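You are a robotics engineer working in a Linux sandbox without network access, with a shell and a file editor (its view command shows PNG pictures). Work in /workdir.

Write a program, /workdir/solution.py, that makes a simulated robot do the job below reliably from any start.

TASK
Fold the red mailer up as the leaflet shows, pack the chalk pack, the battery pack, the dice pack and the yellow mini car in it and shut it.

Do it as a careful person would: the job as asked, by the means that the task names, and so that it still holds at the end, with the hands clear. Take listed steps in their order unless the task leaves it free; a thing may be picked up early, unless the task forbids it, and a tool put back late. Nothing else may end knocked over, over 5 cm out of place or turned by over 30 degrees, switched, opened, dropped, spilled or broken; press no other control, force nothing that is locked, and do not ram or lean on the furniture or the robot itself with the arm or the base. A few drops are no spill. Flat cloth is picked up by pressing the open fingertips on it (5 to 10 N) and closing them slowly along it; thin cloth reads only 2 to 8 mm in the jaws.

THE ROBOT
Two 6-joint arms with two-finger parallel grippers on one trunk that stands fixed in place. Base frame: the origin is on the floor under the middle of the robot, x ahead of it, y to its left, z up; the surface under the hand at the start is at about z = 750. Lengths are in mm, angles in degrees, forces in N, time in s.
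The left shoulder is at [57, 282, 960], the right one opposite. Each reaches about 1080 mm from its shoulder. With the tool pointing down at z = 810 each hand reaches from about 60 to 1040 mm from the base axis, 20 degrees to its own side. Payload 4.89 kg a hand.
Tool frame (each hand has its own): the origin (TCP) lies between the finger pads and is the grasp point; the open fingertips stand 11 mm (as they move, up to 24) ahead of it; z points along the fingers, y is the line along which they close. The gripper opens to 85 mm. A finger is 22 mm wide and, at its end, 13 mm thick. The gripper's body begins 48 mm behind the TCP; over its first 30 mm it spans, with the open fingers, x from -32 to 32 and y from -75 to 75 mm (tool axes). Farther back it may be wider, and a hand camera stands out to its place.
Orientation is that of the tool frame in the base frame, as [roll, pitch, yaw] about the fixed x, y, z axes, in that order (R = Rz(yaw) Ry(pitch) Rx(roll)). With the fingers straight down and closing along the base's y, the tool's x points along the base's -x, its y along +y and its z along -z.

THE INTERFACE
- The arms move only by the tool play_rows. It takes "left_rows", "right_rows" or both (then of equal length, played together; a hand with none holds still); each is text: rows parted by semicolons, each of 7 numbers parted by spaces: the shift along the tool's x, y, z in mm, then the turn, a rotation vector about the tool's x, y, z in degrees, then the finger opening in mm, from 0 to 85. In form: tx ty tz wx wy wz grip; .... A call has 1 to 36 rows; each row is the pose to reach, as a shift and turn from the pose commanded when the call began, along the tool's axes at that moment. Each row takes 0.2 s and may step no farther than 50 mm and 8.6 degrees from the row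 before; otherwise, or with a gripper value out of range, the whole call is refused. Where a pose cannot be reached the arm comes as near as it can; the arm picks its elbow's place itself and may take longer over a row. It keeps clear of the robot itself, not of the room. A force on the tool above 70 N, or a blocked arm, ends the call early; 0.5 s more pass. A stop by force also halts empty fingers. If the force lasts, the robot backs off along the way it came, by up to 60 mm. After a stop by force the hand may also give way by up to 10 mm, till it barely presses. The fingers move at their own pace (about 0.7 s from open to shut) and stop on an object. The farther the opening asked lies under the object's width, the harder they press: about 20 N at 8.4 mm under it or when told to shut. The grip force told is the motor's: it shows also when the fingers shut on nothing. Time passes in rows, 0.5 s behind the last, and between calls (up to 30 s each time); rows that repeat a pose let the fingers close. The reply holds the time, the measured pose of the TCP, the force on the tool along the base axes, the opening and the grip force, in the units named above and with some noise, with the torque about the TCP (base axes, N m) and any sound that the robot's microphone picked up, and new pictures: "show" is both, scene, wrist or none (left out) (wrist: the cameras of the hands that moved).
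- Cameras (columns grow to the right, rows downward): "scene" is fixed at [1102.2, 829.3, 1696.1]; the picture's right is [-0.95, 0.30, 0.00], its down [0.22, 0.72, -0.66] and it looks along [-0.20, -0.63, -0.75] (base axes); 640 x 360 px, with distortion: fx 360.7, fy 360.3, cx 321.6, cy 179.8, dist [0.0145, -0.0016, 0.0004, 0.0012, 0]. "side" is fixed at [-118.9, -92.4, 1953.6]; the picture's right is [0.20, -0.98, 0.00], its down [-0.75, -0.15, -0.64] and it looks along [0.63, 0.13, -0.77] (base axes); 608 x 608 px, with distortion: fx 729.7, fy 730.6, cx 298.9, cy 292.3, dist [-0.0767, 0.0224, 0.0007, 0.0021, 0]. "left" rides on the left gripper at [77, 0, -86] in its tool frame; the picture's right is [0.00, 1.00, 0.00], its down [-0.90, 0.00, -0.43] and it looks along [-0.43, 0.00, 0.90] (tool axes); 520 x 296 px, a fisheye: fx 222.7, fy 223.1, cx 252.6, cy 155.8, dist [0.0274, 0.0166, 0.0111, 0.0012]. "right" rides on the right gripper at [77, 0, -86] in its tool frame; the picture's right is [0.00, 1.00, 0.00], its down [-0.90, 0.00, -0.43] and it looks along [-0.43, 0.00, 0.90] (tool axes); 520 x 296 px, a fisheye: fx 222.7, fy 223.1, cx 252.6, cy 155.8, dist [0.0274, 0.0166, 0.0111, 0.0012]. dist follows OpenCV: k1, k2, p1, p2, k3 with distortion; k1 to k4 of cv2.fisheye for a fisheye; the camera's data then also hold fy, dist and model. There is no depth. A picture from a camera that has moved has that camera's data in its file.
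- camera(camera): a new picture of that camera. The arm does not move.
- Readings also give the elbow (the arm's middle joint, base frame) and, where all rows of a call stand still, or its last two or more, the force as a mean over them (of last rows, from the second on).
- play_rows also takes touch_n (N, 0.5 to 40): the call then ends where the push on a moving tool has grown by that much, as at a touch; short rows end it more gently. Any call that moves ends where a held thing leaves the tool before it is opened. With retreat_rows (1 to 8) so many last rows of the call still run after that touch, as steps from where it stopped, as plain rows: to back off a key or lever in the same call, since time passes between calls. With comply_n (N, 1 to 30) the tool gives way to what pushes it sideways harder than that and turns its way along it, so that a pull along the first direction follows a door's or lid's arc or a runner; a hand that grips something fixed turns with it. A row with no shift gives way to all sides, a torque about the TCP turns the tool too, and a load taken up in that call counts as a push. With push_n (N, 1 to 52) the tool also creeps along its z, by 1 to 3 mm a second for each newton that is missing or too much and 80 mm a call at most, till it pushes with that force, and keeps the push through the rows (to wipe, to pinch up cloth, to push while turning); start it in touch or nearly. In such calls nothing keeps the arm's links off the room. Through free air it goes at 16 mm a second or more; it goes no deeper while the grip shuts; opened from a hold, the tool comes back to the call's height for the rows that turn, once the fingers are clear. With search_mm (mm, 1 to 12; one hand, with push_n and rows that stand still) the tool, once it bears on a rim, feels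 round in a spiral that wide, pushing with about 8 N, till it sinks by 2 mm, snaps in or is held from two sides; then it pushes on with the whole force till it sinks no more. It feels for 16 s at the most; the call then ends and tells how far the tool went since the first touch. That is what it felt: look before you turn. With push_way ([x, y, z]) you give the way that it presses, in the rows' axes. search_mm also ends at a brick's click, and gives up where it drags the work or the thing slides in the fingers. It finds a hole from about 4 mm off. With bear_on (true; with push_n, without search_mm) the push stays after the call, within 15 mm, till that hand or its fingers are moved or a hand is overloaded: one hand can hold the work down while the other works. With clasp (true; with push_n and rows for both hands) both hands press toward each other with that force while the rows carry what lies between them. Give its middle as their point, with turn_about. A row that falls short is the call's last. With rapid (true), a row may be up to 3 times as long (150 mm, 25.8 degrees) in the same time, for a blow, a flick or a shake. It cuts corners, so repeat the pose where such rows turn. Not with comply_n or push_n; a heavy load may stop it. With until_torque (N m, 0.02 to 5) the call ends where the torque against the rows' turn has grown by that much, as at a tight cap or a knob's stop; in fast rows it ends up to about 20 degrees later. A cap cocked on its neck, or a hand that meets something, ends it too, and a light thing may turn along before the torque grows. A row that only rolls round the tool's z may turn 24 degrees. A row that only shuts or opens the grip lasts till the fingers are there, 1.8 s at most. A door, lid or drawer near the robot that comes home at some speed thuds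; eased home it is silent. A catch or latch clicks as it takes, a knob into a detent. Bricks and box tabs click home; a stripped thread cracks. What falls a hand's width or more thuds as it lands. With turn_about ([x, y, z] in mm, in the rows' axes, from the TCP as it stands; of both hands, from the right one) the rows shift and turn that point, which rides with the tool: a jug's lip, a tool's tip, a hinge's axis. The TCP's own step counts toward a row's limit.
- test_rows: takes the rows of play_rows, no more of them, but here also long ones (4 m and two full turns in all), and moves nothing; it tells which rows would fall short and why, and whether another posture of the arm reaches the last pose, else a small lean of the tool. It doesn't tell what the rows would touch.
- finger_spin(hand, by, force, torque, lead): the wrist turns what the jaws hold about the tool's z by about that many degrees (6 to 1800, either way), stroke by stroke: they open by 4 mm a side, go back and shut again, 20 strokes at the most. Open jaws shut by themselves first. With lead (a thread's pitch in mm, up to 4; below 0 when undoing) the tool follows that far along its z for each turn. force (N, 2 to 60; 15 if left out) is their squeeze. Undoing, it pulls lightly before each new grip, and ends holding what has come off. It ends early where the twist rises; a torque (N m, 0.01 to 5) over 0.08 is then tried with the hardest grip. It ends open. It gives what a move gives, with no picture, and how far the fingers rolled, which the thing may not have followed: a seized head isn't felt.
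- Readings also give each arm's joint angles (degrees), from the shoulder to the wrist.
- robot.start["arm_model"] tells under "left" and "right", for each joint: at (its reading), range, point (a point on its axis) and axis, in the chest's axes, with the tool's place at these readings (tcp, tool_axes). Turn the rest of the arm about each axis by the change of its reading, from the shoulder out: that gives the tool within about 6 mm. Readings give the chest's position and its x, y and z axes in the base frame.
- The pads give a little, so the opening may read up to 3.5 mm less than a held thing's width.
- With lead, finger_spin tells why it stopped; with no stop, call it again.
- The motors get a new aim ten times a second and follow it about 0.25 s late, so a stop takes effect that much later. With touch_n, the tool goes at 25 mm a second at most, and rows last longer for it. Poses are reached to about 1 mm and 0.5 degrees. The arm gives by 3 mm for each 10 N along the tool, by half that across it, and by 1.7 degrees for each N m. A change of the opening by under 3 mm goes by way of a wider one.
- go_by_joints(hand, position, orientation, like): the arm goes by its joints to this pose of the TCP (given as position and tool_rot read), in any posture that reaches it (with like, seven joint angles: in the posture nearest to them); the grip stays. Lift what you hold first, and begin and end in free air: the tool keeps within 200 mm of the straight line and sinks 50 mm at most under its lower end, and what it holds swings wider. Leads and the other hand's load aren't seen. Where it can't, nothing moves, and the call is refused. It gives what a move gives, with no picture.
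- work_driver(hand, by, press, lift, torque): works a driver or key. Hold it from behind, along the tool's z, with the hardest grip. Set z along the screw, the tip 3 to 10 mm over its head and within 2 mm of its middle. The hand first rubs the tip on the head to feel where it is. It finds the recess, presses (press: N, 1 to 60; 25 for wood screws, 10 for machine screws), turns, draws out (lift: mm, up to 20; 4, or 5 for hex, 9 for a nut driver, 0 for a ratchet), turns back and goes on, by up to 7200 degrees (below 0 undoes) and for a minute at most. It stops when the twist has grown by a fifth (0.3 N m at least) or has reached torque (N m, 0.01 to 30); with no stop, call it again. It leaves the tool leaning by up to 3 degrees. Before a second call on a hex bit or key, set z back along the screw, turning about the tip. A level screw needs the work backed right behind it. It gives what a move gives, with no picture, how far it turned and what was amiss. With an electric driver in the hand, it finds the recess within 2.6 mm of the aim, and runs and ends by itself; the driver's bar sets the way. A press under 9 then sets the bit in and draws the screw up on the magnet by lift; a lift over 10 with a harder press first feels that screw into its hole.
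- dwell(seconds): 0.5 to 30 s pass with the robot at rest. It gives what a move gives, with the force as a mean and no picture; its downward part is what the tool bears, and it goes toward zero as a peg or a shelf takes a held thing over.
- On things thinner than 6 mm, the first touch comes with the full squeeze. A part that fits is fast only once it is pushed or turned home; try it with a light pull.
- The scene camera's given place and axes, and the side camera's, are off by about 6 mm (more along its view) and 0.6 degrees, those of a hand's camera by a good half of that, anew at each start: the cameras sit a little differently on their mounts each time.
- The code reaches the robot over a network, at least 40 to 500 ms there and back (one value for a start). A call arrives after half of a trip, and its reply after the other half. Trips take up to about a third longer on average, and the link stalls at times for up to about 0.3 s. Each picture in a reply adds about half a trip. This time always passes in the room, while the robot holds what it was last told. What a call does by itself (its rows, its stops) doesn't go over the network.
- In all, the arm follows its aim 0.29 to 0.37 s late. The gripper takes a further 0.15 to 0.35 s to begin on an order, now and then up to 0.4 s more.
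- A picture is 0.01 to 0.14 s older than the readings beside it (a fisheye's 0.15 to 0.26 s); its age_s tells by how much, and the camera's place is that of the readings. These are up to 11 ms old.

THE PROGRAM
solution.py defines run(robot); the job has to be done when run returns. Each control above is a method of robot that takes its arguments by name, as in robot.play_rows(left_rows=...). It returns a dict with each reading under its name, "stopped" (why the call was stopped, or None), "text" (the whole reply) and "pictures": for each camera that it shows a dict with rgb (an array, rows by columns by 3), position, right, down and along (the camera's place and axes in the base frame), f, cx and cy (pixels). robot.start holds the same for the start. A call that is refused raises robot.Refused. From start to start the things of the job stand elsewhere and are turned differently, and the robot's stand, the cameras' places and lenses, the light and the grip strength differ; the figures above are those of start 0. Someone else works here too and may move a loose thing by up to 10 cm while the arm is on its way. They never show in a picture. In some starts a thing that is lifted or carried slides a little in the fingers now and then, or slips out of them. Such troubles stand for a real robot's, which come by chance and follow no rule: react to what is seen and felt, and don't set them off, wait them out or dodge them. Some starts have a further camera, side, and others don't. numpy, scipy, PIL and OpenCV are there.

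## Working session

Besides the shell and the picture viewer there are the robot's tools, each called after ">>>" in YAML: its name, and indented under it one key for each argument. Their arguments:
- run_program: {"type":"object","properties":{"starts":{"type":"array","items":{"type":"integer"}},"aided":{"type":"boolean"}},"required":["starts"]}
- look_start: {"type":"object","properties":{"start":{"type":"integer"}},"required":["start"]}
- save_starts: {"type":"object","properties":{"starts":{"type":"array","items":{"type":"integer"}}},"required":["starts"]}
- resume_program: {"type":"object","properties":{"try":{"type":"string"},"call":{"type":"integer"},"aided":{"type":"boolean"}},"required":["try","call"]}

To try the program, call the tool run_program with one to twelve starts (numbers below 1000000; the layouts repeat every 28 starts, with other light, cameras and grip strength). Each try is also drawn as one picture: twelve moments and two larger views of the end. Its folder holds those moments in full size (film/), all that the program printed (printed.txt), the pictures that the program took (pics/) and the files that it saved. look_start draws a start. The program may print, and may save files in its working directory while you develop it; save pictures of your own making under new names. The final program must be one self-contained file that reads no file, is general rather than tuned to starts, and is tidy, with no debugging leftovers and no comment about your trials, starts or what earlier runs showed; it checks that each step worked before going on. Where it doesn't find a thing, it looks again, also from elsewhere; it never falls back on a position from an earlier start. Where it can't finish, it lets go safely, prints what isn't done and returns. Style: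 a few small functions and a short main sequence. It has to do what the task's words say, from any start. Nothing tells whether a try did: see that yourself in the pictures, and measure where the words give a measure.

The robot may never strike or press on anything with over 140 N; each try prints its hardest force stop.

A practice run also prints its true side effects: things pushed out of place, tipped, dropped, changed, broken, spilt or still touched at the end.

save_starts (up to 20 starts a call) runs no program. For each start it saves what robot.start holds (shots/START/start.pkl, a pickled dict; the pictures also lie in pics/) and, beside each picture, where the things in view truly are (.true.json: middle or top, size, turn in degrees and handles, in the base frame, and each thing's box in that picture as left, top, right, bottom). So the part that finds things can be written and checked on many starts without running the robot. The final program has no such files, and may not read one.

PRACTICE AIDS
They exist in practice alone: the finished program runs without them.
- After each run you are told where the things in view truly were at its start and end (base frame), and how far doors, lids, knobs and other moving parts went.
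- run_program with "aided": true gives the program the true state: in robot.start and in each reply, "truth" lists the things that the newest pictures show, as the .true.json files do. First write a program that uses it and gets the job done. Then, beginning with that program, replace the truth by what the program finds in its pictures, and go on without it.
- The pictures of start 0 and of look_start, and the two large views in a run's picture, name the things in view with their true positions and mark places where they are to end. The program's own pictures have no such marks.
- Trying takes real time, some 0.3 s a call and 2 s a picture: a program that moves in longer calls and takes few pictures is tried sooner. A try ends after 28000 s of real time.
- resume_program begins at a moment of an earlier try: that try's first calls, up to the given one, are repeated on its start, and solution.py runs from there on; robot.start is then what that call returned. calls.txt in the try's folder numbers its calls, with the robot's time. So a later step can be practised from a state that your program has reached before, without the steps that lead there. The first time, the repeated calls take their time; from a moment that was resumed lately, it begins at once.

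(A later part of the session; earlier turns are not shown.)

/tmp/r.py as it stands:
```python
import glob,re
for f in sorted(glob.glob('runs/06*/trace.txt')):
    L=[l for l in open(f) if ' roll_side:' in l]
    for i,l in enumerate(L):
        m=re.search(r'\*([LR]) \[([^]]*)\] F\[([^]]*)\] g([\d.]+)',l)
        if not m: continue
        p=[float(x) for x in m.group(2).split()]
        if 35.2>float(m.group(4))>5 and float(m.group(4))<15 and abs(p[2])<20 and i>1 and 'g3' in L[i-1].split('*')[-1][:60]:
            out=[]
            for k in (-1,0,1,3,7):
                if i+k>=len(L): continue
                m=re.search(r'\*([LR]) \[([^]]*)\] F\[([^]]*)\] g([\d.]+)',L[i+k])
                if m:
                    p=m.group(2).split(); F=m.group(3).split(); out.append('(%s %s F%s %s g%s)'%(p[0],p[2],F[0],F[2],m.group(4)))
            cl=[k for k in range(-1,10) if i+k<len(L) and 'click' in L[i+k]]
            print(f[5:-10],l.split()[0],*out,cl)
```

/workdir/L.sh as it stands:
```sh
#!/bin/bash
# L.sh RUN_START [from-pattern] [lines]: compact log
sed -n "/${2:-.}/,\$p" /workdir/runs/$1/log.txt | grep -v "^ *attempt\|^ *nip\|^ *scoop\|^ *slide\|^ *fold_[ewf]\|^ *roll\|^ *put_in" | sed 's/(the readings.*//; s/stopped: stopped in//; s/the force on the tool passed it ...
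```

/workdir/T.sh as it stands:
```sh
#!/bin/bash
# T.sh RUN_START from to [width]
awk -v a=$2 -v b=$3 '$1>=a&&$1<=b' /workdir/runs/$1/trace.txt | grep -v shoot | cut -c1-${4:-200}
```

```bash
cd /workdir/src; cat 80_job.py 65_looking.py
```

```text
# ---------------------------------------------------------------- the steps

class Step:
    """A step of the job: the ways to do it, the angles that it should leave and the least that will do.

    The spare is by how much the angles may fall short of that after several tries.
    """

    def __init__(self, title, ways, result=(), least=(), spare=0):
        self.title, self.ways, self.result, self.least, self.spare = title, ways, dict(result), dict(least), spare
        self.errands = []

    def done(self, rig, tries):
        return all(rig.mailer.angles[name] >= angle - self.spare * (tries > 2) for name, angle in self.least.items())

    def attempt(self, rig, way):
        """Pin the mailer down with one hand and do the work with the other."""
        worker, holder = rig.hands[way.hand], rig.hands[OTHER[way.hand]]
        make_room(rig, holder.name, [rig.mailer.frame @ pose for pose in way.pin])
        holder.travel(way.pin[0])
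        holder.look()
        try:
            holder.require(not holder.move(*way.pin[1:], touch_n=15), "something is in the way of the holding hand")
            holder.arrive(way.pin[-1])
            holder.bear_down(40)
            way.work(worker, rig.mailer)
        except Trouble:
            worker.back_out()
            raise
        finally:
            holder.ease_off()
            holder.arrive(*way.pin[-2::-1])


class Rolling(Step):
    """A step that is done once both tabs of a side wall have clicked home, which also fixes its angles."""

    def done(self, rig, tries):
        locked = (rig.heard.count("click") >= 2 or tries > 3) and super().done(rig, tries)
        if locked:
            rig.mailer.angles.update(self.result)
        return locked


class Pressing(Step):
    """A step for one hand, which can tell by touch whether it is done."""

    felt = False

    def done(self, rig, tries):
        return self.felt

    def attempt(self, rig, way):
        hand = rig.hands[way.hand]
        make_room(rig, hand.name, [rig.mailer.frame @ pose for pose in rehearse(way.work, rig.mailer)[0]])
        try:
            way.work(hand, rig.mailer)
        except Trouble:
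            hand.back_out()
            raise
        self.felt = True


class Packing(Step):
    """A step that puts one good in the mailer."""

    def __init__(self, good, names, over_board):
        work = doing(put_in, good=good)
        super().__init__(f"pack the {good.name}", [Way(name, work, None) for name in names])
        self.good, self.seeker, self.errands = good, names[0], over_board

    def done(self, rig, tries):
        spot = search(rig, self.seeker, self.good)[self.good]
        self.errands = [grasp(rig, self.seeker, spot, self.good.size[1]).shifted(Z * height) for height in (0, 50, 100)]
        x, y, _ = rig.mailer.frame.inverse().apply(spot.p)
        return abs(x) < WING_ROOT and abs(y) < HALF_DEPTH - 8

    def attempt(self, rig, way):
        """Take the good to the mailer or, if it lies too close to another, take it by its ends and move it aside."""
        hand, good, held = rig.hands[way.hand], self.good, None
        onward = [rig.mailer.frame @ pose for pose in rehearse(way.work, rig.mailer)[0]]
        try:
            spots = hover(rig, way.hand, good, onward)
            shift = shift_for_room(rig.room, spots, good)
            if shift is None:
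                held = take(rig, way.hand, spots[good], good.size[1])
                hand.arrive(held.shifted(Z * 95), frame=WORLD)
                way.work(hand, rig.mailer)
            else:
                held = take(rig, way.hand, spots[good] @ Pose(0 * Z, turn(Z, 90)), good.size[0])
                put_back(rig, way.hand, held.shifted(shift))
                hand.back_out()
        except Trouble:
            if held and hand.aim.grip == 0 and hand.opening > 12:
                put_back(rig, way.hand, held)
            hand.back_out()
            raise


def doing(work, **settings):
    return lambda hand, mailer: work(hand, mailer, **settings)


def ways(*groups, worth=PLENTY):
    """Every way to combine a hand, a piece of work and a pin for the other hand out of each group."""
    return [Way(name, work, held, worth) for works, pins in groups for work in works for held in pins for name in HANDS]


def side_pins(s):
    bearing = 90 + 90 * s
    return [pin(-55 * s, -10, bearing, 10), pin(-55 * s, -10, bearing, 3), pin(-55 * s, 0, bearing + 40 * s, 14, -s * X)]


def wall_steps():
    def ears(end, angle):
        return {f"{side} {end} ear": angle for side in SIDE.values()}

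    def raising(x, camera, slant=0, nip_slant=0):
        return doing(raise_front, x=x, camera=camera * X, slants=(nip_slant, slant))

    front, back, over = [], [], []
    for s in BOTH:
        front += ways(([raising(40 * s, c, slant * s) for slant in (0, -25) for c in BOTH],
                       [pin(-40 * s, 10, 90 + s * aside, lean) for aside, lean in ((40, 30), (90, 25), (130, 30), (60, 12))]),
                      ([raising(-23 * s, s)], [pin(-78 * s, 8, 90 + s * aside, 42) for aside in (60, 90, 115)]))
        front += ways(([raising(75 * s, -s, -slant * s, -nip_slant * s) for slant, nip_slant in ((25, 0), (40, 0), (40, 40))],
                       [pin(-20 * s, 12, 90 + s * aside, 42, camera) for aside, camera in ((60, None), (90, Y))]), worth=SCANT)
        back += ways(([doing(fold_back, s=s, camera=c * X) for c in BOTH], [pin(x * s, -30, -90, 42) for x in (30, -20, 58, -55)]))
        over += ways(([doing(fold_front, x=45 * s, camera=s * X)],
                      [pin(-50 * s, 20, 90 + aside * s, lean, -Y) for aside, lean in ((102, 20), (110, 12))]))
        over += ways(([doing(fold_front, x=75 * s, camera=-s * X)],
                      [pin(-70 * s, 20, 90 + 90 * s, lean, -Y) for lean in (30, 42)]), worth=SCANT)
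    return [Step("raise the front wall", front, {"front wall": 47}, {"front wall": 28}),
            Step("fold the back wall", back, {"back wall": 88, "lid": -18, **ears("back", -41)}, {"back wall": 85}, 8),
            Step("fold the front wall", over, {"front wall": 90, **ears("front", -33)}, {"front wall": 86}, 8)]


def side_steps():
    ears, sides, wings = [], [], []
    for s, side in SIDE.items():
        pair, wing = (f"{side} front ear", f"{side} back ear"), f"{side} lid wing"
        ears.append(Step(f"fold the {side} ears", ways(([doing(fold_ears, s=s)], side_pins(s))),
                         dict.fromkeys((*pair, "front wall", "back wall"), 88), dict.fromkeys(pair, 65)))
        sides.append(Rolling(f"roll the {side} side wall", ways(([doing(roll_side, s=s)], side_pins(s))),
                             {"front wall": 88, f"{side} outer wall": 90, f"{side} wall top": 92, f"{side} inner wall": 88},
                             {f"{side} outer wall": 75}))
        wings.append(Step(f"fold the {side} lid wing", ways(([doing(fold_wing, s=s)], [lid_stop(s)])),
                          {wing: 94, "lid": -18}, {wing: 89}, 6))
    return ears + sides[::-1] + wings


def tuck_step():
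    groups = [([doing(fold_tuck, x=45 * s, camera=s * X)], [pin(-x * s, -15, 90 + 90 * s, lean, -Y) for x, lean in ((36, 11), (43, 4))])
              for s in BOTH]
    return Step("crease the tuck flap", ways(*groups), {"tuck flap": 58, "lid": -28}, {"tuck flap": 42})


def packing_steps(room):
    """A step for each good, to be done by a hand that reaches the whole board."""
    def over_board(s):
        return [on_table(*room.board) @ tips(vec(0, y, 10), axes(-Z, s * X), 55) for y in (-120, 0, 120)]

    def reach(name):
        return max(posture(name, over_board(s)).slack.min() for s in BOTH)

    names = sorted(HANDS, key=reach, reverse=True)
    return [Packing(good, names[:1 + (reach(names[1]) > PLENTY)], over_board(1) + over_board(-1)) for good in GOODS]


def lid_steps():
    shutting = [([doing(shut_lid, x=x * s, camera=-s * X) for x in (40, 0)], [wall_pin(s)]) for s in BOTH]
    pressing = [doing(press_lid, camera=camera) for camera in (X, -X, Y, -Y)]
    shut = {"back wall": 91, "lid": 91, "tuck flap": 88}
    return [Step("shut the lid", ways(*shutting), shut, {"lid": 74, "tuck flap": 74}),
            Pressing("press the lid home", ways((pressing, [None])), shut)]


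# ---------------------------------------------------------------- moving the mailer

def front_wall_grips(mailer):
    """Poses before and on the front wall, from which the fingers can pinch it."""
    angle = mailer.angles["front wall"] if mailer.angles["front wall"] < 68 else 91
    along, grips = -Y * cos(angle) + Z * sin(angle), []
    for s, side in SIDE.items():
        far = 72 if mailer.angles[f"{side} front ear"] < 45 else 48
        for x, slant, camera in ((50, 0, 1), (50, 0, -1), (far, 32, -1), (-20, 32, -1), (far, 20, 1)):
            R = axes(-along * cos(slant) - s * X * sin(slant), camera * s * X)
            grips.append(tips(vec(x * s, -HALF_DEPTH, CARD / 2) + along * 30, R))
    return [[grip.backed(85).opened(30), grip] for grip in grips]


def flat_grips():
    """Poses over and on the flat base, from which the open fingertips can drag it."""
    grips = [tips(vec(0, 50, CARD + 4), axes(-Z, heading(bearing)), 85) for bearing in (0, 90, 180, 270)]
    return [[grip.shifted(Z * 100), grip] for grip in grips]


def drag(rig, hand, before, grip, track):
    """Drag the flat blank along a track by pressing on it.  The fingers slip, so it goes a little at a time."""
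    for goal in (*track[4:-1:4], track[-1], track[-1]):
        shift = (goal - rig.mailer.place) * (1, 1, 0)
        if norm(shift) > 4:
            hand.arrive(before, grip)
            hand.press(9)
            hand.move(hand.aim.shifted(1.35 * shift), step=5, frame=WORLD, push_n=9)
            rig.mailer.place = rig.mailer.place + shift
            hand.arrive(hand.here.shifted(before.p - grip.p))
            hand.look(tolerance=40)


def carry(rig, hand, before, grip, track):
    """Pinch the front wall and take the mailer along a track, just off the table or else over the board."""
    lift = Z * (LIFT if rig.room.mailer_margin(rig.mailer, track).min() < 0 else 1.5)
    places = smoothed(np.vstack([rig.mailer.place, track[1:]]))
    hand.require(not hand.move(grip.opened(30), touch_n=10), "the fingers do not get round the front wall")
    hand.grip(0, hold=3)
    hand.require(1 < hand.opening < 8, "the fingers missed the front wall")
    try:
        hand.move(*(on_table(*place) @ grip.shifted(lift) for place in places), frame=WORLD, step=15, laden=True)
    finally:
        reached = hand.aim @ grip.inverse()
        rig.mailer.place = vec(*reached.p[:2], atan(reached.R[1, 0], reached.R[0, 0]))
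    hand.move(grip, grip.opened(before.grip), step=8, hold=2)
    hand.arrive(before)


def move_mailer(rig, steps, shunned, failed, enough):
    """Move the mailer to where the coming steps fit: by its front wall or, while that is flat, by pressing on it.

    Grips that fail are noted by their numbers and given one more chance.
    """
    flat = rig.mailer.angles["front wall"] < 28
    grips = list(itertools.product(HANDS, flat_grips() if flat else front_wall_grips(rig.mailer)))
    sound = [grip for number, grip in enumerate(grips) if failed.count(number) < 2]
    for i, ((name, (before, grip)), track) in enumerate(route(rig, steps, sound, flat, shunned, enough)):
        hand, frames = rig.hands[name], [on_table(*place) for place in track]
        if i:
            survey(rig)
        hand.require(norm(track[0, :2] - rig.mailer.place[:2]) < 25, "the mailer has gone astray")
        held = [frame @ grip.shifted(Z * lift) for lift in (0, LIFT) for frame in frames]
        make_room(rig, name, [frames[0] @ before, *held, frames[-1] @ before])
        hand.travel(before)
        hand.look()
        try:
            (drag if flat else carry)(rig, hand, before, grip, track)
        except Trouble:
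            failed.append(grips.index((name, [before, grip])))
            hand.back_out()
            raise


# ---------------------------------------------------------------- the job

def carry_out(rig, steps):
    """Work at the first of the steps, in one way after another, till it is seen to be done."""
    step, patience, enough, rig.heard = steps[0], 3, 8, ""
    tried, places, failed_grips = [], [], []
    for _ in range(14):
        if step.done(rig, len(tried)):
            return
        fitting = sorted(ways_that_fit(rig, step, enough), key=tried.count)
        try:
            if fitting and len(tried) < patience:
                tried.append(fitting[0])
                places.append(rig.mailer.place)
                step.attempt(rig, fitting[0])
            else:
                patience = len(tried) + 3
                move_mailer(rig, steps, places, failed_grips, enough)
        except NoRoom:
            enough = max(0, enough - 4)
        except (Trouble, rig.robot.Refused) as trouble:
            print(f"{step.title}: {trouble}")
        survey(rig, step.result if tried else ())
    if not step.done(rig, len(tried)):
        raise Trouble("it has failed too often")


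def run(robot):
    rig, steps = Rig(robot), [*wall_steps(), *side_steps(), tuck_step()]
    try:
        get_bearings(rig)
        steps += [*packing_steps(rig.room), *lid_steps()]
        while steps:
            carry_out(rig, steps)
            steps.pop(0)
        print("The mailer is folded, packed and shut.")
    except (Trouble, robot.Refused) as trouble:
        print(f"Giving up, as {trouble}.  Not done: {'; '.join(step.title for step in steps)}.")
        for hand in rig.hands.values():
            with contextlib.suppress(Trouble, robot.Refused):
                hand.back_out()

# ---------------------------------------------------------------- looking

def shoot(rig, cameras=CAMERAS):
    rig.call("dwell", seconds=.5)
    return [View(rig, camera, rig.call("camera", camera=camera)["pictures"][camera]) for camera in cameras]


def measure(rig, views, expected):
    """Bring the mailer's place and the expected creases up to date.  Tells how well the views bear them out."""
    known = rig.mailer
    seen, share = measure_mailer(views, [known.bent(expected), known][:1 + bool(expected)], list(expected))
    if share > .4:
        known.place = (known.place + seen.place) / 2 if apart(known.place, seen.place) < 4 else seen.place
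        known.angles.update({name: seen.angles[name] for name in expected})
    return share


def survey(rig, expected=()):
    """Look at the mailer from both sides, from elsewhere if need be, and at the board."""
    used, rig.expected = [], dict(expected)
    for _ in range(4):
        for name in HANDS:
            watch(rig, name, lambda pose: all(norm(pose.p - place) > 100 for place in used))
        views = shoot(rig)
        if measure(rig, views, rig.expected) > .55:
            rig.expected = {}
            board, score = best_place(in_all([*map(board_score, views)]), rig.room.board, (105, 105, 24), (15, 15, 8))
            rig.room.board = board if score > .5 else rig.room.board
            return
        used += [hand.aim.p for hand in rig.hands.values()]
    raise Trouble("the mailer cannot be made out")


def peer(rig, name, target, asides):
    """Take the hand to where its camera looks down on the target from close by."""
    home = atan(*(SHOULDER[name] - target)[1::-1])
    return go_to_first(rig, name, [viewpoint(target, home + aside, tilt, distance)
                                   for aside in asides for tilt in (15, 25) for distance in (330, 280)])


def overview(rig):
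    """Find the blank and the room roughly; if the arms hide them, draw these back."""
    for _ in range(3):
        rig.room = None
        views = shoot(rig)
        try:
            rig.room = find_room(views, find_blank(views[0]))
            rig.mailer = Mailer(find_blank(views[0]))
            return
        except Trouble as trouble:
            complaint = trouble
        for name, hand in rig.hands.items():
            hand.move(hand.aim.shifted((SHOULDER[name] + vec(330, 0, 150) - hand.aim.p) / 2), frame=WORLD)
    raise complaint


def get_bearings(rig):
    """Find everything, and learn from several pictures of the flat blank how the cameras sit on their mounts."""
    for wanted in (.88, .8, .7, .6):
        overview(rig)
        views = []
        for name in HANDS:
            watch(rig, name)
        for name in HANDS:
            for aside in (-80, 80):
                peer(rig, name, rig.mailer.frame.apply(vec(0, 60, 0)), (aside, .7 * aside, .4 * aside))
                views += shoot(rig, [name])
            watch(rig, name)
        views += shoot(rig, HANDS)
        rig.mailer.place = best_place(overlap(views, rig.mailer), rig.mailer.place, (60, 60, 8), (10, 10, 4))[0]
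        views += shoot(rig, ["scene"])
        fit_outline(views, rig.mailer, dict.fromkeys(CREASES, .01), rig.mounts, (14, 10, 8, 5, 3, 3))
        if agreement(views, rig.mailer) > wanted:
            rig.room = find_room(views, rig.mailer.place)
            return
        for mount in rig.mounts.values():
            mount[:] = 0
    raise Trouble("the pictures of the blank do not agree")


def search(rig, name, good):
    """Where a good lies, and any others in view.  The hand looks from where it stands, then all round board and mailer."""
    board, box = on_table(*rig.room.board).p, rig.mailer.frame.p
    around = [middle + 170 * heading(bearing) for middle in (board, box) for bearing in (0, 90, 180, 270)]
    for target in [None, board, box, (board + box) / 2, *around]:
        if target is None or peer(rig, name, target, (0, 40, -40, 80, -80)):
            view, = shoot(rig, [name])
            spots = {other: spot for other in GOODS if (spot := spot_good(view, rig.room, other))}
            if good in spots and norm(spots[good].p - view.pose.p) < 560:
                return spots
    raise Trouble(f"the {good.name} is not to be found")
```

```bash
cd /workdir; sed -i "s#runs/05\[1-9\]\*#runs/06*#" /tmp/r.py; python /tmp/r.py; cat /tmp/exp.py; ./L.sh 060_start48 "" 200 170 | grep -v "move_mailer #\|search #\|snap\|veto" | head -90
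```

```text
060_start48 289 (-89.6 11.7 F2.2 0.9 g36.0) (-100.7 15.1 F7.7 -1.2 g9.3) (-100.8 77.3 F0.6 -0.1 g21.8) (-113.5 115.9 F-0.1 0.1 g0.0) []
060_start48 359 (87.2 13.9 F-1.5 1. g35.6) (99.4 14.9 F-1.9 -0.8 g9.3) (99.3 14.4 F7.2 29.4 g9.3) (102.1 2.6 F1.6 3.3 g22.0) (99. 66.2 F0.1 1. g0.1) [8]
060_start52 280 (-86.5 11.1 F0.5 2.1 g36.0) (-99.7 13.6 F-2.9 -1.7 g9.2) (-100. 78.4 F0.2 0.6 g22.5) (-117.5 115.9 F0.2 -0.1 g0.0) []
060_start52 351 (88.7 11.3 F-1.3 1. g36.4) (99.4 14.3 F-3.8 -1.5 g9.2) (99.3 13.8 F4.8 31.3 g9.2) (102.7 2.5 F1.1 3.9 g22.5) (99.4 66.9 F-0.9 -0.2 g0.1) [2]

import inspect
_roll_new = roll_side
COUNT = [0]
def roll_side(hand, mailer, s):
    if isinstance(hand, Rehearsal): return _roll_new(hand, mailer, s)
    COUNT[0] += 1
    if mailer.angles[f"{SIDE[s]} outer wall"] < 32:
        def at(y, z): return tips(vec(s * 65, y, z), leaning(s * X, 25, -Y))
        hand.travel(at(10, 120)); hand.arrive(at(10, 45)); hand.move(at(45 + 11, 45), step=4); hand.wait(1); hand.move(at(10, 45), at(10, 120), step=8); hand.look(); log('  SABOTAGE', TRUTH['red mailer back wall']['now'])
    if COUNT[0] == 1:
        real = hand.press
        hand.press = lambda f, rows=6, *a, **k: real(6 if f == 32 else f, rows, *a, **k)
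        try: _roll_new(hand, mailer, s)
        finally: del hand.press
    else: _roll_new(hand, mailer, s)
RAISE THE FRONT WALL way 50 left c28 t56
 survey #10 c66 [ 731. 107. -138.] .98 fw=47 ERR [-0.5 0.1 -0.1] TRUE fw=48
FOLD THE BACK WALL way 7 right c66 t129
 fold_back #14 c103 [ 730. 107. -139.] .84 bw=17 l=12 ERR [-0.3 -1.4 -0.1] TRUE bw=17 l=11
 survey #15 c116 [ 729. 107. -139.] .96 bw=92 l=-16 rbe=-40 lbe=-43 ERR [ 0.2 -1.6 -0.3] TRUE bw=93 l=-16 rbe=-39 lbe=-39
FOLD THE FRONT WALL way 8 left c116 t230
 survey #18 c144 [ 730. 107. -140.] .94 fw=94 rfe=-41 lfe=-37 ERR [-0.2 0. 0. ] TRUE fw=95 rfe=-40 lfe=-40
FOLD THE RIGHT EARS way 1 right c144 t303
 survey #22 c180 [ 732. 106. -140.] .95 rfe=89 rbe=91 fw=85 bw=86 ERR [-0.3 -1.1 -0.2] TRUE fw=85 bw=86 rfe=92 rbe=86
MOVE c180 t377
  to [ 691.7   65.9 -120.2]
 survey #24 c199 [ 693. 65. -120.] .91 ERR [-1.3 0. -0.3] TRUE 
FOLD THE LEFT EARS way 0 left c199 t429
 survey #28 c236 [ 694. 64. -120.] .91 lfe=88 lbe=89 fw=87 bw=86 ERR [ 0.9 -0.6 -0.5] TRUE fw=87 bw=86 lfe=88 lbe=88
ROLL THE LEFT SIDE WALL way 0 left c236 t493
  SABOTAGE 86.4
   heard: click, click
 survey #35 c306 [ 694. 64. -121.] .94 fw=86 low=88 lwt=94 liw=88 ERR [ 1.1 -0.7 -0.5] TRUE fw=87 low=90 lwt=93 liw=86
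ROLL THE RIGHT SIDE WALL way 1 right c306 t604
  SABOTAGE 84.5
   heard: click, click
 survey #42 c378 [ 698. 63. -119.] .92 fw=85 row=88 rwt=94 riw=88 ERR [ 0.7 -1.7 0.1] TRUE fw=87 row=90 rwt=91 riw=88
FOLD THE RIGHT LID WING way 1 right c378 t718
 survey #45 c408 [ 699. 63. -119.] .93 rlw=96 l=-19 ERR [-0. -0.3 0.1] TRUE l=-18 rlw=97
MOVE c408 t781
  to [619.  -57.3 -98.9]
 survey #47 c428 [620. -57. -99.] .92 ERR [ 0.1 -1.7 0.1] TRUE 
FOLD THE LEFT LID WING way 0 left c428 t845
 survey #50 c457 [625. -56. -99.] .94 llw=96 l=-19 ERR [ 0.8 -1.5 0.5] TRUE l=-18 llw=98
CREASE THE TUCK FLAP way 1 right c457 t911
 fold_tuck #52 c472 [625. -55. -99.] .81 l=-19 ERR [ 0.8 -0.3 0.4] TRUE l=-18
 survey #53 c490 [626. -55. -98.] .91 tf=57 l=-18 ERR [ 0.6 -1.3 -0.3] TRUE l=-18 tf=57
PACK THE CHALK PACK way 0 right c496 t980
 survey #61 c531 [626. -55. -98.] .90 ERR [ 0. -1.5 -0.1] TRUE 
PACK THE BATTERY PACK way 0 right c538 t1040
 survey #69 c570 [626. -55. -98.] .92 ERR [ 0.4 -1.5 -0.1] TRUE 
PACK THE DICE PACK way 0 right c574 t1092
 survey #76 c605 [626. -56. -98.] .92 ERR [ 0.3 -1.6 -0.1] TRUE 
PACK THE YELLOW MINI CAR way 0 right c612 t1148
 survey #84 c641 [626. -57. -98.] .92 ERR [ 1.1 0.6 -0.1] TRUE 
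SHUT THE LID way 5 right c643 t1191
 shut_lid #87 c657 [626. -58. -98.] .86 l=-19 ERR [ 1.4 -0.3 0.2] TRUE l=-18
 survey #88 c678 [626. -58. -98.] .86 bw=91 l=80 tf=88 ERR [ 0.9 -2.6 0.1] TRUE bw=91 l=91 tf=88
PRESS THE LID HOME way 0 left c678 t1259
 press_lid #89 c683 [625. -57. -98.] .86 ERR [ 0.3 -1.7 -0.1] TRUE l=91
 survey #90 c696 [625. -57. -98.] .85 bw=91 l=79 tf=88 ERR [ 0.5 -1.9 0. ] TRUE bw=91 l=91 tf=88
END cpu 172 mem 182
```

```bash
cd /workdir; ./T.sh 060_start48 286 302 200; echo; ./T.sh 060_start48 356 372 200; echo;  ./T.sh 060_start52 277 292 200; echo; ./T.sh 060_start52 348 364 200
```

```text
286 570 roll_side:1477 *L [-125.9 -0.2 83.1] F[-0.2 0.6 0.8] g34.4 R [ 53.9 -10.1 4.2] F[ 3.2 -1.3 39.4] g0.2 
287 572 roll_side:1478 *L [-93.7 -0.3 58.9] F[-0.3 0.1 3.6] g35.1 R [ 53.9 -10.1 4.2] F[ 3.4 -1.4 40.7] g0.2 
288 575 roll_side:1484 *L [-89.6 -1.4 11.7] F[ 2.2 -0.1 0.9] g36.0 R [ 53.8 -10.1 4.2] F[ 0.8 -1.2 40.2] g0.2 
289 579 roll_side:1485 *L [-100.7 -1.8 15.1] F[ 7.7 -0.2 -1.2] g9.3 R [ 53.7 -10. 4.2] F[ 0.6 -0.9 39.1] g0.2 
290 582 <lambda>:2094 *L [-100.8 -1.8 15. ] F[ 6.2 -0.8 6.2] g9.3 R [ 53.7 -10. 4.2] F[ 0.9 0.3 39.3] g0.2 
291 584 roll_side:1487 L [-101. -1.7 15. ] F[ 6.2 -0.2 5.2] g9.3 R [ 53.6 -10.1 3.9] F[ 0. 0. 39.2] g0.2 
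292 586 roll_side:1488 *L [-102.2 -0.1 7.6] F[ 0.2 0.6 -0.8] g21.8 R [ 53.6 -10.1 3.9] F[ 1.4 -1.7 39.2] g0.2 
293 587 roll_side:1489 *L [-100.8 -0.8 77.3] F[ 0.6 0.5 -0.1] g21.8 R [ 53.6 -10.1 3.9] F[ 1.6 0.2 38.7] g0.2 
294 589 roll_side:1490 *L [-100.9 -0.5 77.1] F[ 0.1 -0.2 0.3] g0.0 R [ 53.6 -10.1 3.9] F[-0. -1.7 39.1] g0.2 
295 590 roll_side:1491 *L [-98.7 0.4 66. ] F[-0.4 0.1 -0.1] g0.0 R [ 53.5 -10.1 3.9] F[ 1.2 0.2 39.3] g0.2 
296 592 <lambda>:2094 *L [-98.6 1. 60.9] F[ 2. -3.8 23.6] g0.0 R [ 53.6 -10.1 3.9] F[ 0.9 0.2 37.9] g0.2 heard: click, click
297 593 roll_side:1493 *L [-97.9 -0.3 73.5] F[-0.4 -0.1 0.8] g0.0 R [ 53.5 -10.1 3.9] F[ 1.5 -0. 39. ] g0.2 
298 594 roll_side:1494 *L [-113.5 -1.5 115.9] F[-0.1 -0.3 0.1] g0.0 R [ 53.5 -10.1 3.9] F[ 1.2 -0.2 38.9] g0.2 
299 594 attempt:1731 L [-113.4 -0.5 114.7] F[0.6 0.4 0.3] g0.0 *R [ 56. -13.4 12.4] F[ 0.5 -0.4 -0.3] g0.2 
300 596 attempt:1732 L [-113.3 -0.6 114.7] F[ 0.4 -0. -0.1] g0.0 *R [ 57.1 -9.5 138.2] F[-1. -0.3 -0.5] g0.2 
301 600 go_to_first:1070 *L [ -29.3 -144. 323.9] F[0.1 1.1 0.1] g85.0 R [ 57. -9.5 137.9] F[ 0.8 0.1 -0.7] g0.2 
302 602 go_to_first:1070 L [ -28.4 -143.6 324. ] F[-0.8 -0. 0.1] g85.0 *R [173.5 -14.7 327.5] F[-0.3 -0.2 0.1] g85.4 

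356 681 roll_side:1477 L [-54. -8.8 4. ] F[-0.3 -0.4 39.1] g0.0 *R [123.3 0.7 81.8] F[ 0.1 -0.3 0.7] g35.0 
357 683 roll_side:1478 L [-54. -8.8 4. ] F[-1.1 -0.1 37.8] g0.0 *R [92.4 1.3 57.4] F[ 1.1 -0.3 3. ] g35.6 
358 685 roll_side:1484 L [-53.9 -8.8 4. ] F[-0.7 -0.8 37.4] g0.0 *R [87.2 -0.5 13.9] F[-1.5 -0.2 1. ] g35.6 
359 689 roll_side:1485 L [-53.9 -8.8 4.1] F[ 0.4 -2.3 39.2] g0.0 *R [99.4 0.5 14.9] F[-1.9 0.7 -0.8] g9.3 
360 692 roll_side:1486 L [-53.9 -8.7 4. ] F[-1.4 -0.6 38.4] g0.0 *R [99.3 0.6 14.4] F[ 7.2 -6.3 29.4] g9.3 
361 694 roll_side:1487 L [-54. -8.6 4. ] F[-2.2 -0.9 39.9] g0.0 R [99.4 0.7 14.1] F[ 7.5 -5.5 29.3] g9.3 
362 696 roll_side:1488 L [-54. -8.7 3.9] F[-0.7 -1.6 40.2] g0.0 *R [102.1 -1.5 2.6] F[ 1.6 -1. 3.3] g22.0 
363 697 roll_side:1489 L [-54. -8.5 4. ] F[-1.5 -1. 40.7] g0.0 *R [101. 1.5 73.4] F[-0.6 0.1 -0.8] g22.5 
364 698 roll_side:1489 L [-54. -8.5 4. ] F[-1. -1.5 40.1] g0.0 *R [100.4 -1.5 77.4] F[ 0.2 -0.2 0.2] g22.5 
365 700 roll_side:1490 L [-54. -8.5 3.9] F[ 0.4 -1.3 40.6] g0.0 *R [100.3 -1.1 77.2] F[-0.7 0.7 -0.1] g0.1 
366 701 roll_side:1491 L [-54. -8.5 3.9] F[-0.4 -3.2 40.9] g0.0 *R [99. -1. 66.2] F[0.1 0.2 1. ] g0.1 
367 703 roll_side:1492 L [-53.9 -8.4 4. ] F[-1.4 -0.4 39.8] g0.0 *R [97.8 -0.9 61. ] F[ 2.8 -2.8 25.8] g0.1 heard: click, click
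368 704 roll_side:1493 L [-53.9 -8.4 4. ] F[-0.9 -2.3 40.1] g0.0 *R [99.2 -1.8 74.1] F[-0.8 -0.1 -0.2] g0.1 
369 705 roll_side:1494 L [-53.9 -8.4 4. ] F[-3. -0.6 39.9] g0.0 *R [117.4 1.1 115.1] F[-0.5 -0.7 0.2] g0.1 
370 706 attempt:1731 *L [-54.8 -11. 14. ] F[ 0.6 0.1 -0.5] g0.0 R [116.2 1.8 114.3] F[-0.1 0.3 -0.4] g0.1 
371 707 attempt:1732 *L [-52.6 -10.6 139.4] F[0.3 0.1 0.9] g0.0 R [116.3 1.7 114.3] F[ 0.9 0.2 -0.1] g0.1 
372 711 go_to_first:1070 *L [ -34.1 -144. 326.3] F[ 0.1 -0.2 0. ] g85.2 R [117.1 1.7 114.7] F[-0.4 0.1 0.5] g0.1 

277 654 roll_side:1477 *L [-124.7 -0.5 79.5] F[-0.8 -0.1 -0.6] g34.8 R [ 57.1 -12.1 4.1] F[ 3.2 -0.7 39.3] g0.1 
278 656 roll_side:1478 *L [-92. -0.1 56. ] F[-1.2 -0.2 3. ] g34.8 R [ 57.1 -12. 4.1] F[ 2.5 -0.8 39.9] g0.1 
279 659 roll_side:1484 *L [-86.5 -0.8 11.1] F[ 0.5 -0.7 2.1] g36.0 R [ 57.1 -12. 4.1] F[ 2.4 -0.5 38.7] g0.1 
280 663 roll_side:1485 *L [-99.7 -0.3 13.6] F[-2.9 -0.3 -1.7] g9.2 R [ 57.1 -12. 4.1] F[ 3. 0.4 39.7] g0.1 
281 666 <lambda>:2094 *L [-99.8 -0.3 13.6] F[-0.9 -3.9 7.5] g9.2 R [ 57.1 -12. 4.1] F[ 2.5 1.5 38.4] g0.1 
282 669 roll_side:1487 L [-99.8 -0.2 13.6] F[-1.6 -4.2 8.1] g9.2 R [ 56.9 -12. 3.9] F[ 2. -0.8 38.5] g0.1 
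283 671 roll_side:1488 *L [-98.6 0.3 7.5] F[ 0.5 0.3 -0.2] g22.5 R [ 56.9 -12. 3.9] F[ 2.1 -0.8 38.9] g0.1 
284 672 roll_side:1489 *L [-100. 0.2 78.4] F[ 0.2 -0.2 0.6] g22.5 R [ 56.9 -12. 3.9] F[ 1.8 -0.4 38.9] g0.1 
285 674 roll_side:1490 *L [-100. 1.1 78.5] F[-0.1 -0.3 -0.2] g0.0 R [ 56.9 -12. 3.9] F[ 2.5 -0.3 38.2] g0.1 
286 676 roll_side:1491 *L [-99. 1.4 66.3] F[-0.7 -0.1 -0.4] g0.0 R [ 56.9 -12. 3.9] F[ 3.2 -0.1 38.4] g0.1 
287 678 <lambda>:2094 *L [-98.2 1. 60.9] F[ 5.9 -5.9 23.9] g0.0 R [ 56.9 -12. 4. ] F[ 0.8 0.3 38.5] g0.1 heard: click, click
288 680 roll_side:1493 *L [-97.8 0.2 74.8] F[ 0.3 0.1 -1.5] g0.0 R [ 56.8 -12. 3.9] F[ 3.1 -1.1 38.4] g0.1 
289 681 roll_side:1494 *L [-117.5 -0.4 115.9] F[ 0.2 -0.2 -0.1] g0.0 R [ 56.8 -12. 3.9] F[ 1.7 -1.2 39.1] g0.1 
290 682 attempt:1731 L [-118.1 0. 115.1] F[ 0.1 -0.3 0.5] g0.0 *R [ 61.9 -12.6 12. ] F[ 0.5 -0.7 0. ] g0.1 
291 684 attempt:1732 L [-118.1 0.2 115.1] F[-0.2 -0.2 -0.3] g0.0 *R [ 54.1 -9.8 139.9] F[-0.1 0.6 0.2] g0.1 
292 688 go_to_first:1070 *L [ 19.4 -145.2 325.1] F[-0.4 0.8 0.2] g85.3 R [ 54. -10.1 140.1] F[-0.8 1. 0.1] g0.1 

348 791 roll_side:1477 L [-54.6 -8.9 3.8] F[ 1.4 -1.2 39. ] g0.0 *R [125. -0.5 81.4] F[ 0.4 0.4 -0.2] g34.3 
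349 793 roll_side:1478 L [-54.7 -8.9 3.8] F[ 0.9 -0.2 39.3] g0.0 *R [92.1 -0.5 56. ] F[1.7 0.1 2.8] g34.8 
350 796 roll_side:1484 L [-54.6 -8.9 3.8] F[ 0.6 -1.7 38.7] g0.0 *R [88.7 0. 11.3] F[-1.3 -1.1 1. ] g36.4 
351 800 roll_side:1485 L [-54.6 -8.8 3.8] F[ 1.6 -0.4 38.8] g0.0 *R [99.4 0.2 14.3] F[-3.8 -2.2 -1.5] g9.2 
352 803 roll_side:1486 L [-54.6 -8.8 3.8] F[-0.4 -1.2 39.9] g0.0 *R [99.3 0.4 13.8] F[ 4.8 -3.4 31.3] g9.2 
353 806 roll_side:1487 L [-54.6 -8.8 3.8] F[-0.3 -0.8 38.5] g0.0 R [99.3 0.4 13. ] F[ 4.6 -3.1 30.4] g9.2 heard: click, click
354 808 roll_side:1488 L [-54.7 -8.7 3.8] F[ 0.1 -1.8 41.4] g0.0 *R [102.7 0.1 2.5] F[1.1 0.8 3.9] g22.5 
355 810 roll_side:1489 L [-54.7 -8.7 3.8] F[ 0.5 -1.3 41.3] g0.0 *R [102.5 -1.9 70.5] F[-0.2 -0.2 0.1] g22.5 
356 811 roll_side:1489 L [-54.7 -8.7 3.8] F[ 0.4 -2.4 40.6] g0.0 *R [99.1 -0.9 78.4] F[ 0.1 -0.1 0.5] g22.5 
357 813 roll_side:1490 L [-54.7 -8.6 3.8] F[ 0.4 -1.4 41.2] g0.0 *R [99.1 -0.7 78.2] F[-0.3 -0.9 -0.3] g0.1 
358 814 roll_side:1491 L [-54.7 -8.6 3.8] F[ 0.8 -1.1 42. ] g0.0 *R [99.4 1.1 66.9] F[-0.9 0.3 -0.2] g0.1 
359 817 roll_side:1492 L [-54.8 -8.6 3.8] F[-0.2 -1.3 40. ] g0.0 *R [98.2 1.2 61. ] F[ 3.2 -2.2 24.7] g0.1 
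360 818 roll_side:1493 L [-54.7 -8.6 3.8] F[-0.1 -0.9 41.8] g0.0 *R [101. 0.5 72.4] F[ 0.5 -0.3 0.3] g0.1 
361 819 roll_side:1494 L [-54.7 -8.6 3.8] F[ 0.4 -1.6 40.4] g0.0 *R [115.6 -0.9 115.2] F[ 0.3 -0. -0.4] g0.1 
362 820 attempt:1731 *L [-54. -9.6 14.5] F[ 0.3 -0.3 -0.5] g0.0 R [114.7 -0.2 114.2] F[-1. -0.8 0.3] g0.1 
363 822 attempt:1732 *L [-53.2 -9. 140.1] F[-0. -0.1 -0.5] g0.0 R [114.7 -0.3 114.2] F[-0.2 0.7 0.2] g0.1 
364 827 go_to_first:1070 *L [ 14. -149.3 326.2] F[ 0.2 -0.5 0.4] g84.9 R [114.7 -0.3 114.2] F[-0.5 -0.9 0.3] g0.1 
```

```bash
cd /workdir; for d in runs/05[6-9]* runs/060*; do echo $d $(stat -c '%w' $d | cut -c12-19) first_pic $(ls -tr --time-style=full-iso -l $d/pics | sed -n 2p | awk '{print substr($7,1,8)}') last_pic $(ls -t --time-style=full-iso -l $d/pics | sed -n 2p | awk '{print substr($7,1,8)}') film $(stat -c '%y' $d/film.png | cut -c12-19) calls $(wc -l < $d/calls.txt) pics $(ls $d/pics | wc -l); done; head -5 runs/060_start48/calls.txt | cut -c1-300; cat src/dev.py; diff src_059/70_steps.py src/70_steps.py
```

```text
runs/056_start2 22:55:15 first_pic 00:00:00 last_pic 00:00:00 film 00:00:00 calls 36 pics 8
runs/057_start14 23:04:23 first_pic 00:00:00 last_pic 00:00:00 film calls pics 8
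runs/058_start14 23:17:52 first_pic 00:00:00 last_pic 00:00:00 film 00:00:00 calls 1097 pics 626
runs/058_start39 23:17:52 first_pic 00:00:00 last_pic 00:00:00 film 00:00:00 calls 1043 pics 616
runs/058_start40 23:17:52 first_pic 00:00:00 last_pic 00:00:00 film 00:00:00 calls 347 pics 184
runs/058_start58 23:17:52 first_pic 00:00:00 last_pic 00:00:00 film 00:00:00 calls 946 pics 552
runs/059_start16 00:25:27 first_pic 00:00:00 last_pic 00:00:00 film 00:00:00 calls 760 pics 448
runs/059_start20 00:25:28 first_pic 00:00:00 last_pic 00:00:00 film 00:00:00 calls 734 pics 422
runs/059_start24 00:26:02 first_pic 00:00:00 last_pic 00:00:00 film 00:00:00 calls 739 pics 424
runs/059_start26 00:26:01 first_pic 00:00:00 last_pic 00:00:00 film 00:00:00 calls 1275 pics 574
runs/059_start67 00:25:25 first_pic 00:00:00 last_pic 00:00:00 film 00:00:00 calls 848 pics 490
runs/059_start68 00:25:28 first_pic 00:00:00 last_pic 00:00:00 film 00:00:00 calls 833 pics 430
runs/060_start48 01:12:32 first_pic 00:00:00 last_pic 00:00:00 film 00:00:00 calls 785 pics 436
runs/060_start52 01:12:32 first_pic 00:00:00 last_pic 00:00:00 film 00:00:00 calls 773 pics 436
1 1.1 s dwell
2 1.2 s camera
3 1.5 s camera
4 1.7 s camera
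5 8.7 s test_rows

# ================================================================ development overlay
import builtins, pickle, traceback
np.set_printoptions(precision=1, suppress=True, linewidth=200)
LOG, TR = open('log.txt', 'w'), open('trace.txt', 'w')
def log(*a, **k): builtins.print(*a, **k, file=LOG, flush=True)
TRUTH = {}
_call = Rig.call
NCALL = [0]
def _traced(self, control, **a):
    r = _call(self, control, **a); NCALL[0] += 1
    for t in r.get('truth') or []: TRUTH[t['name']] = t
    if 'left_wrist_force' in r:
        import sys
        f = sys._getframe(1); names = []
        while f:
            if f.f_code.co_name not in ('play', 'move', 'arrive', 'travel', 'grip', 'press', 'wait', 'ease_off'): names.append('%s:%d' % (f.f_code.co_name, f.f_lineno)); break
            f = f.f_back
        F = self.mailer.frame; s = '%d %.0f %s' % (NCALL[0], r['time_s'], names[0])
        for h in self.hands.values():
            m = F.inverse() @ h.measured(); tip = m.p + m.R[:, 2] * finger_length(min(85, h.opening))
            s += ' %s%s %s F%s g%.1f' % ('*' if h.name + '_rows' in a else '', h.name[0].upper(), tip, F.R.T @ h.reading('wrist_force'), h.opening)
        notes = [l[:160] for l in r['text'].split('\n') if not l.startswith(('time_s', 'left_', 'right_', 'chest', 'stops so', 'hardest')) and 'joints allow' not in l and 'changed by as much' not in l and l.strip()]
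        TR.write(re.sub(r' +', ' ', s) + ' ' + ' | '.join(notes) + '\n'); TR.flush()
    return r
Rig.call = _traced
def short(angles): return ' '.join('%s=%.0f' % (''.join(w[0] for w in k.split()), v) for k, v in angles.items() if abs(v) > 1.5)
def true_mailer():
    t = TRUTH['red mailer']
    return Mailer([*t['centre'][:2], t['yaw']], {n: TRUTH['red mailer ' + n]['now'] for n in list(PANELS)[1:] if 'red mailer ' + n in TRUTH})

REC = []
def snap(self):
    for c in ('scene', 'side') + HANDS:
        try: self.rig.call('camera', camera=c)
        except Exception: pass
    if 'red mailer' in TRUTH: m = true_mailer(); log('  snap', NCALL[0], m.place, short({k: v for k, v in m.angles.items() if 'lid' in k or 'tuck' in k or k == 'front wall'}))
Hand.snap = snap; Rehearsal.snap = Rehearsal.nothing
_shoot = shoot
def shoot(rig, cameras=CAMERAS):
    v = _shoot(rig, cameras)
    REC.append(dict(call=NCALL[0], cameras=list(cameras), aims={n: (h.measured().p, h.measured().R, h.opening) for n, h in rig.hands.items()}, truth=dict(TRUTH), place=rig.mailer.place.copy(), angles=dict(rig.mailer.angles), mounts={k: m.copy() for k, m in rig.mounts.items()}, room=rig.room and (rig.room.table, rig.room.leaflet, rig.room.board), pics=[{k: x for k, x in w.lens.items() if k != 'rgb'} for w in v]))
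    pickle.dump(REC, open('looks.pkl', 'wb'))
    return v
_measure = measure
def measure(rig, views, expected):
    import sys, time
    t0 = time.process_time(); share = _measure(rig, views, expected); m = rig.mailer
    s = '  %s #%d c%d %s sh%.2f %.0fs %s' % (sys._getframe(2).f_code.co_name if sys._getframe(1).f_code.co_name == 'look' else 'survey', len(REC) - 1, NCALL[0], m.place.round(), share, time.process_time() - t0, short({k: m.angles[k] for k in expected}))
    if 'red mailer' in TRUTH:
        t = true_mailer(); e = m.place - t.place; e[2] = wrap(e[2])
        s += ' ERR %s' % e + (' tilt %s' % TRUTH['red mailer']['tilt'] if TRUTH['red mailer']['tilt'] else '') + ' TRUE ' + short({k: v + 1e-3 * 0 for k, v in t.angles.items() if k in expected or abs(v - m.angles[k]) > 7})
    log(re.sub(r' +', ' ', s)); return share
_search = search
def search(rig, name, good):
    spots = _search(rig, name, good); p = spots[good]; t = TRUTH.get(good.name)
    log('  search #%d' % (len(REC) - 1), good.name, p.p[:2].round(), 'in box', rig.mailer.frame.inverse().apply(p.p)[:2].round(), t and ('ERR %s %.0f' % (p.p[:2] - t['centre'][:2], wrap(2 * (atan(p.R[1, 0], p.R[0, 0]) - t['yaw'])) / 2))); return spots
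_shift = shift_for_room
def shift_for_room(*a):
    s = _shift(*a)
    if s is not None: log('  SHIFT', s)
    return s
def _logged(cls):
    f = cls.attempt
    def attempt(self, rig, way):
        log(self.title.upper(), 'way', self.ways.index(way), way.hand, 'c%d t%.0f' % (NCALL[0], rig.readings['time_s']))
        try: f(self, rig, way)
        except Trouble as e: log('  TROUBLE', e, 'c%d' % NCALL[0]); raise
        finally:
            if rig.heard.strip(): log('  ', rig.heard.strip())
    cls.attempt = attempt
_logged(Step); _logged(Packing); _logged(Pressing)
_move = move_mailer
def move_mailer(rig, steps, *a):
    log('MOVE c%d t%.0f' % (NCALL[0], rig.readings['time_s']))
    try: _move(rig, steps, *a)
    except Trouble as e: log('  TROUBLE', e); raise
    log('  to', rig.mailer.place)
_can = Hand.can_follow
def can_follow(self, path):
    ok = _can(self, path)
    if not ok: log('  veto', self.name, 'c%d' % NCALL[0])
    return ok
Hand.can_follow = can_follow
_run = run
def run(robot):
    try: _run(robot)
    except Exception: log(traceback.format_exc()); print('CRASH')
    import resource; log('END cpu %.0f mem %.0f' % (resource.getrusage(0).ru_utime, resource.getrusage(0).ru_maxrss / 1e3))
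122c122
<     """Stand the outer wall up, roll the inner wall over the ears and press its tabs home."""
---
>     """Stand the outer wall up and roll the inner wall over the ears; stroke and then press its tabs home."""
146,149c146,149
<     hand.move(at(90, 40, 20, 35), at(88, 22, 5, 36), at(88, 6, 0, 36), step=8)
<     hand.move(*(at(105.5 - grip / 2, 6 + .15 * (36 - grip), 0, grip) for grip in range(33, 8, -3)), at(100, 10), hold=6)
<     hand.press(14)
<     hand.wait(4)
---
>     hand.move(at(90, 40, 20, 35), at(88, 22, 5, 36), at(88, 11, 0, 36), step=8)
>     hand.move(*(at(105.5 - grip / 2, 11 + .15 * (36 - grip), 0, grip) for grip in range(33, 8, -3)), at(100, 15), hold=6)
>     hand.press(32, rows=10)
>     hand.wait(2)
242a243,246
>     def gaps(points):
>         others = [block(spot, other.size).distance(points + Z).min(-1) for other, spot in spots.items() if other != good]
>         return np.min([np.full(len(points), 8.0), *others], 0)
> 
246,248c250
<     gaps = np.min([np.full(len(shifts), 8.0)] + [block(spot, other.size).distance(np.hstack([body, fingers]) + Z).min(-1)
<                                                  for other, spot in spots.items() if other != good], 0)
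<     if gaps[norm(shifts).argmin()] > 0:
---
>     if gaps(fingers)[norm(shifts).argmin()] > 0:
251c253
<     return shifts[np.argmax(gaps - overhang - norm(shifts) / 15)]
---
>     return shifts[np.argmax(np.minimum(gaps(body), gaps(fingers)) - overhang - norm(shifts) / 15)]
255c257
<     """Feel for what a good lies on and take it across this span.  Gives the grasp."""
---
>     """Feel for what a good lies on, be it the table, the board or another good, and take it across this span."""
260c262
<     hand.require(floor < BOARD[2] + 5, "something is in the way of the fingers")
---
>     hand.require(floor < BOARD[2] + 24, "something is in the way of the fingers")
303c305
<     return [tips(vec(s * x, -5, z) + across * 18, R, 36) for x, z in ((125, 130), (100.5, 85), (100.5, 65))]
---
>     return [tips(vec(s * x, -5, z) + across * 18, R, 36) for x, z in ((125, 130), (101.2, 85), (101.2, 65))]
341,342c343
<     hand.require(hand.here.apply(Z * finger_length(70))[2] < WALL + 4, "the lid does not go down")
<     hand.wait(10)
---
>     hand.wait(3)
344a346,361
> 
> 
> def press_lid(hand, mailer, camera):
>     """Press on the lid and feel whether it goes all the way down."""
>     def at(z):
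>         return tips(vec(0, -35, z), axes(-Z, camera))
> 
>     hand.travel(at(150))
>     hand.look()
>     hand.arrive(at(95))
>     hand.move(at(WALL), touch_n=4, step=5)
>     hand.press(12)
>     hand.require(hand.here.p[2] < at(WALL + 3).p[2], "the lid does not go down")
>     hand.wait(10)
>     hand.move(at(75), step=3)
>     hand.arrive(at(150))stat: cannot statx 'runs/057_start14/film.png': No such file or directory
bash: runs/057_start14/calls.txt: No such file or directory
```

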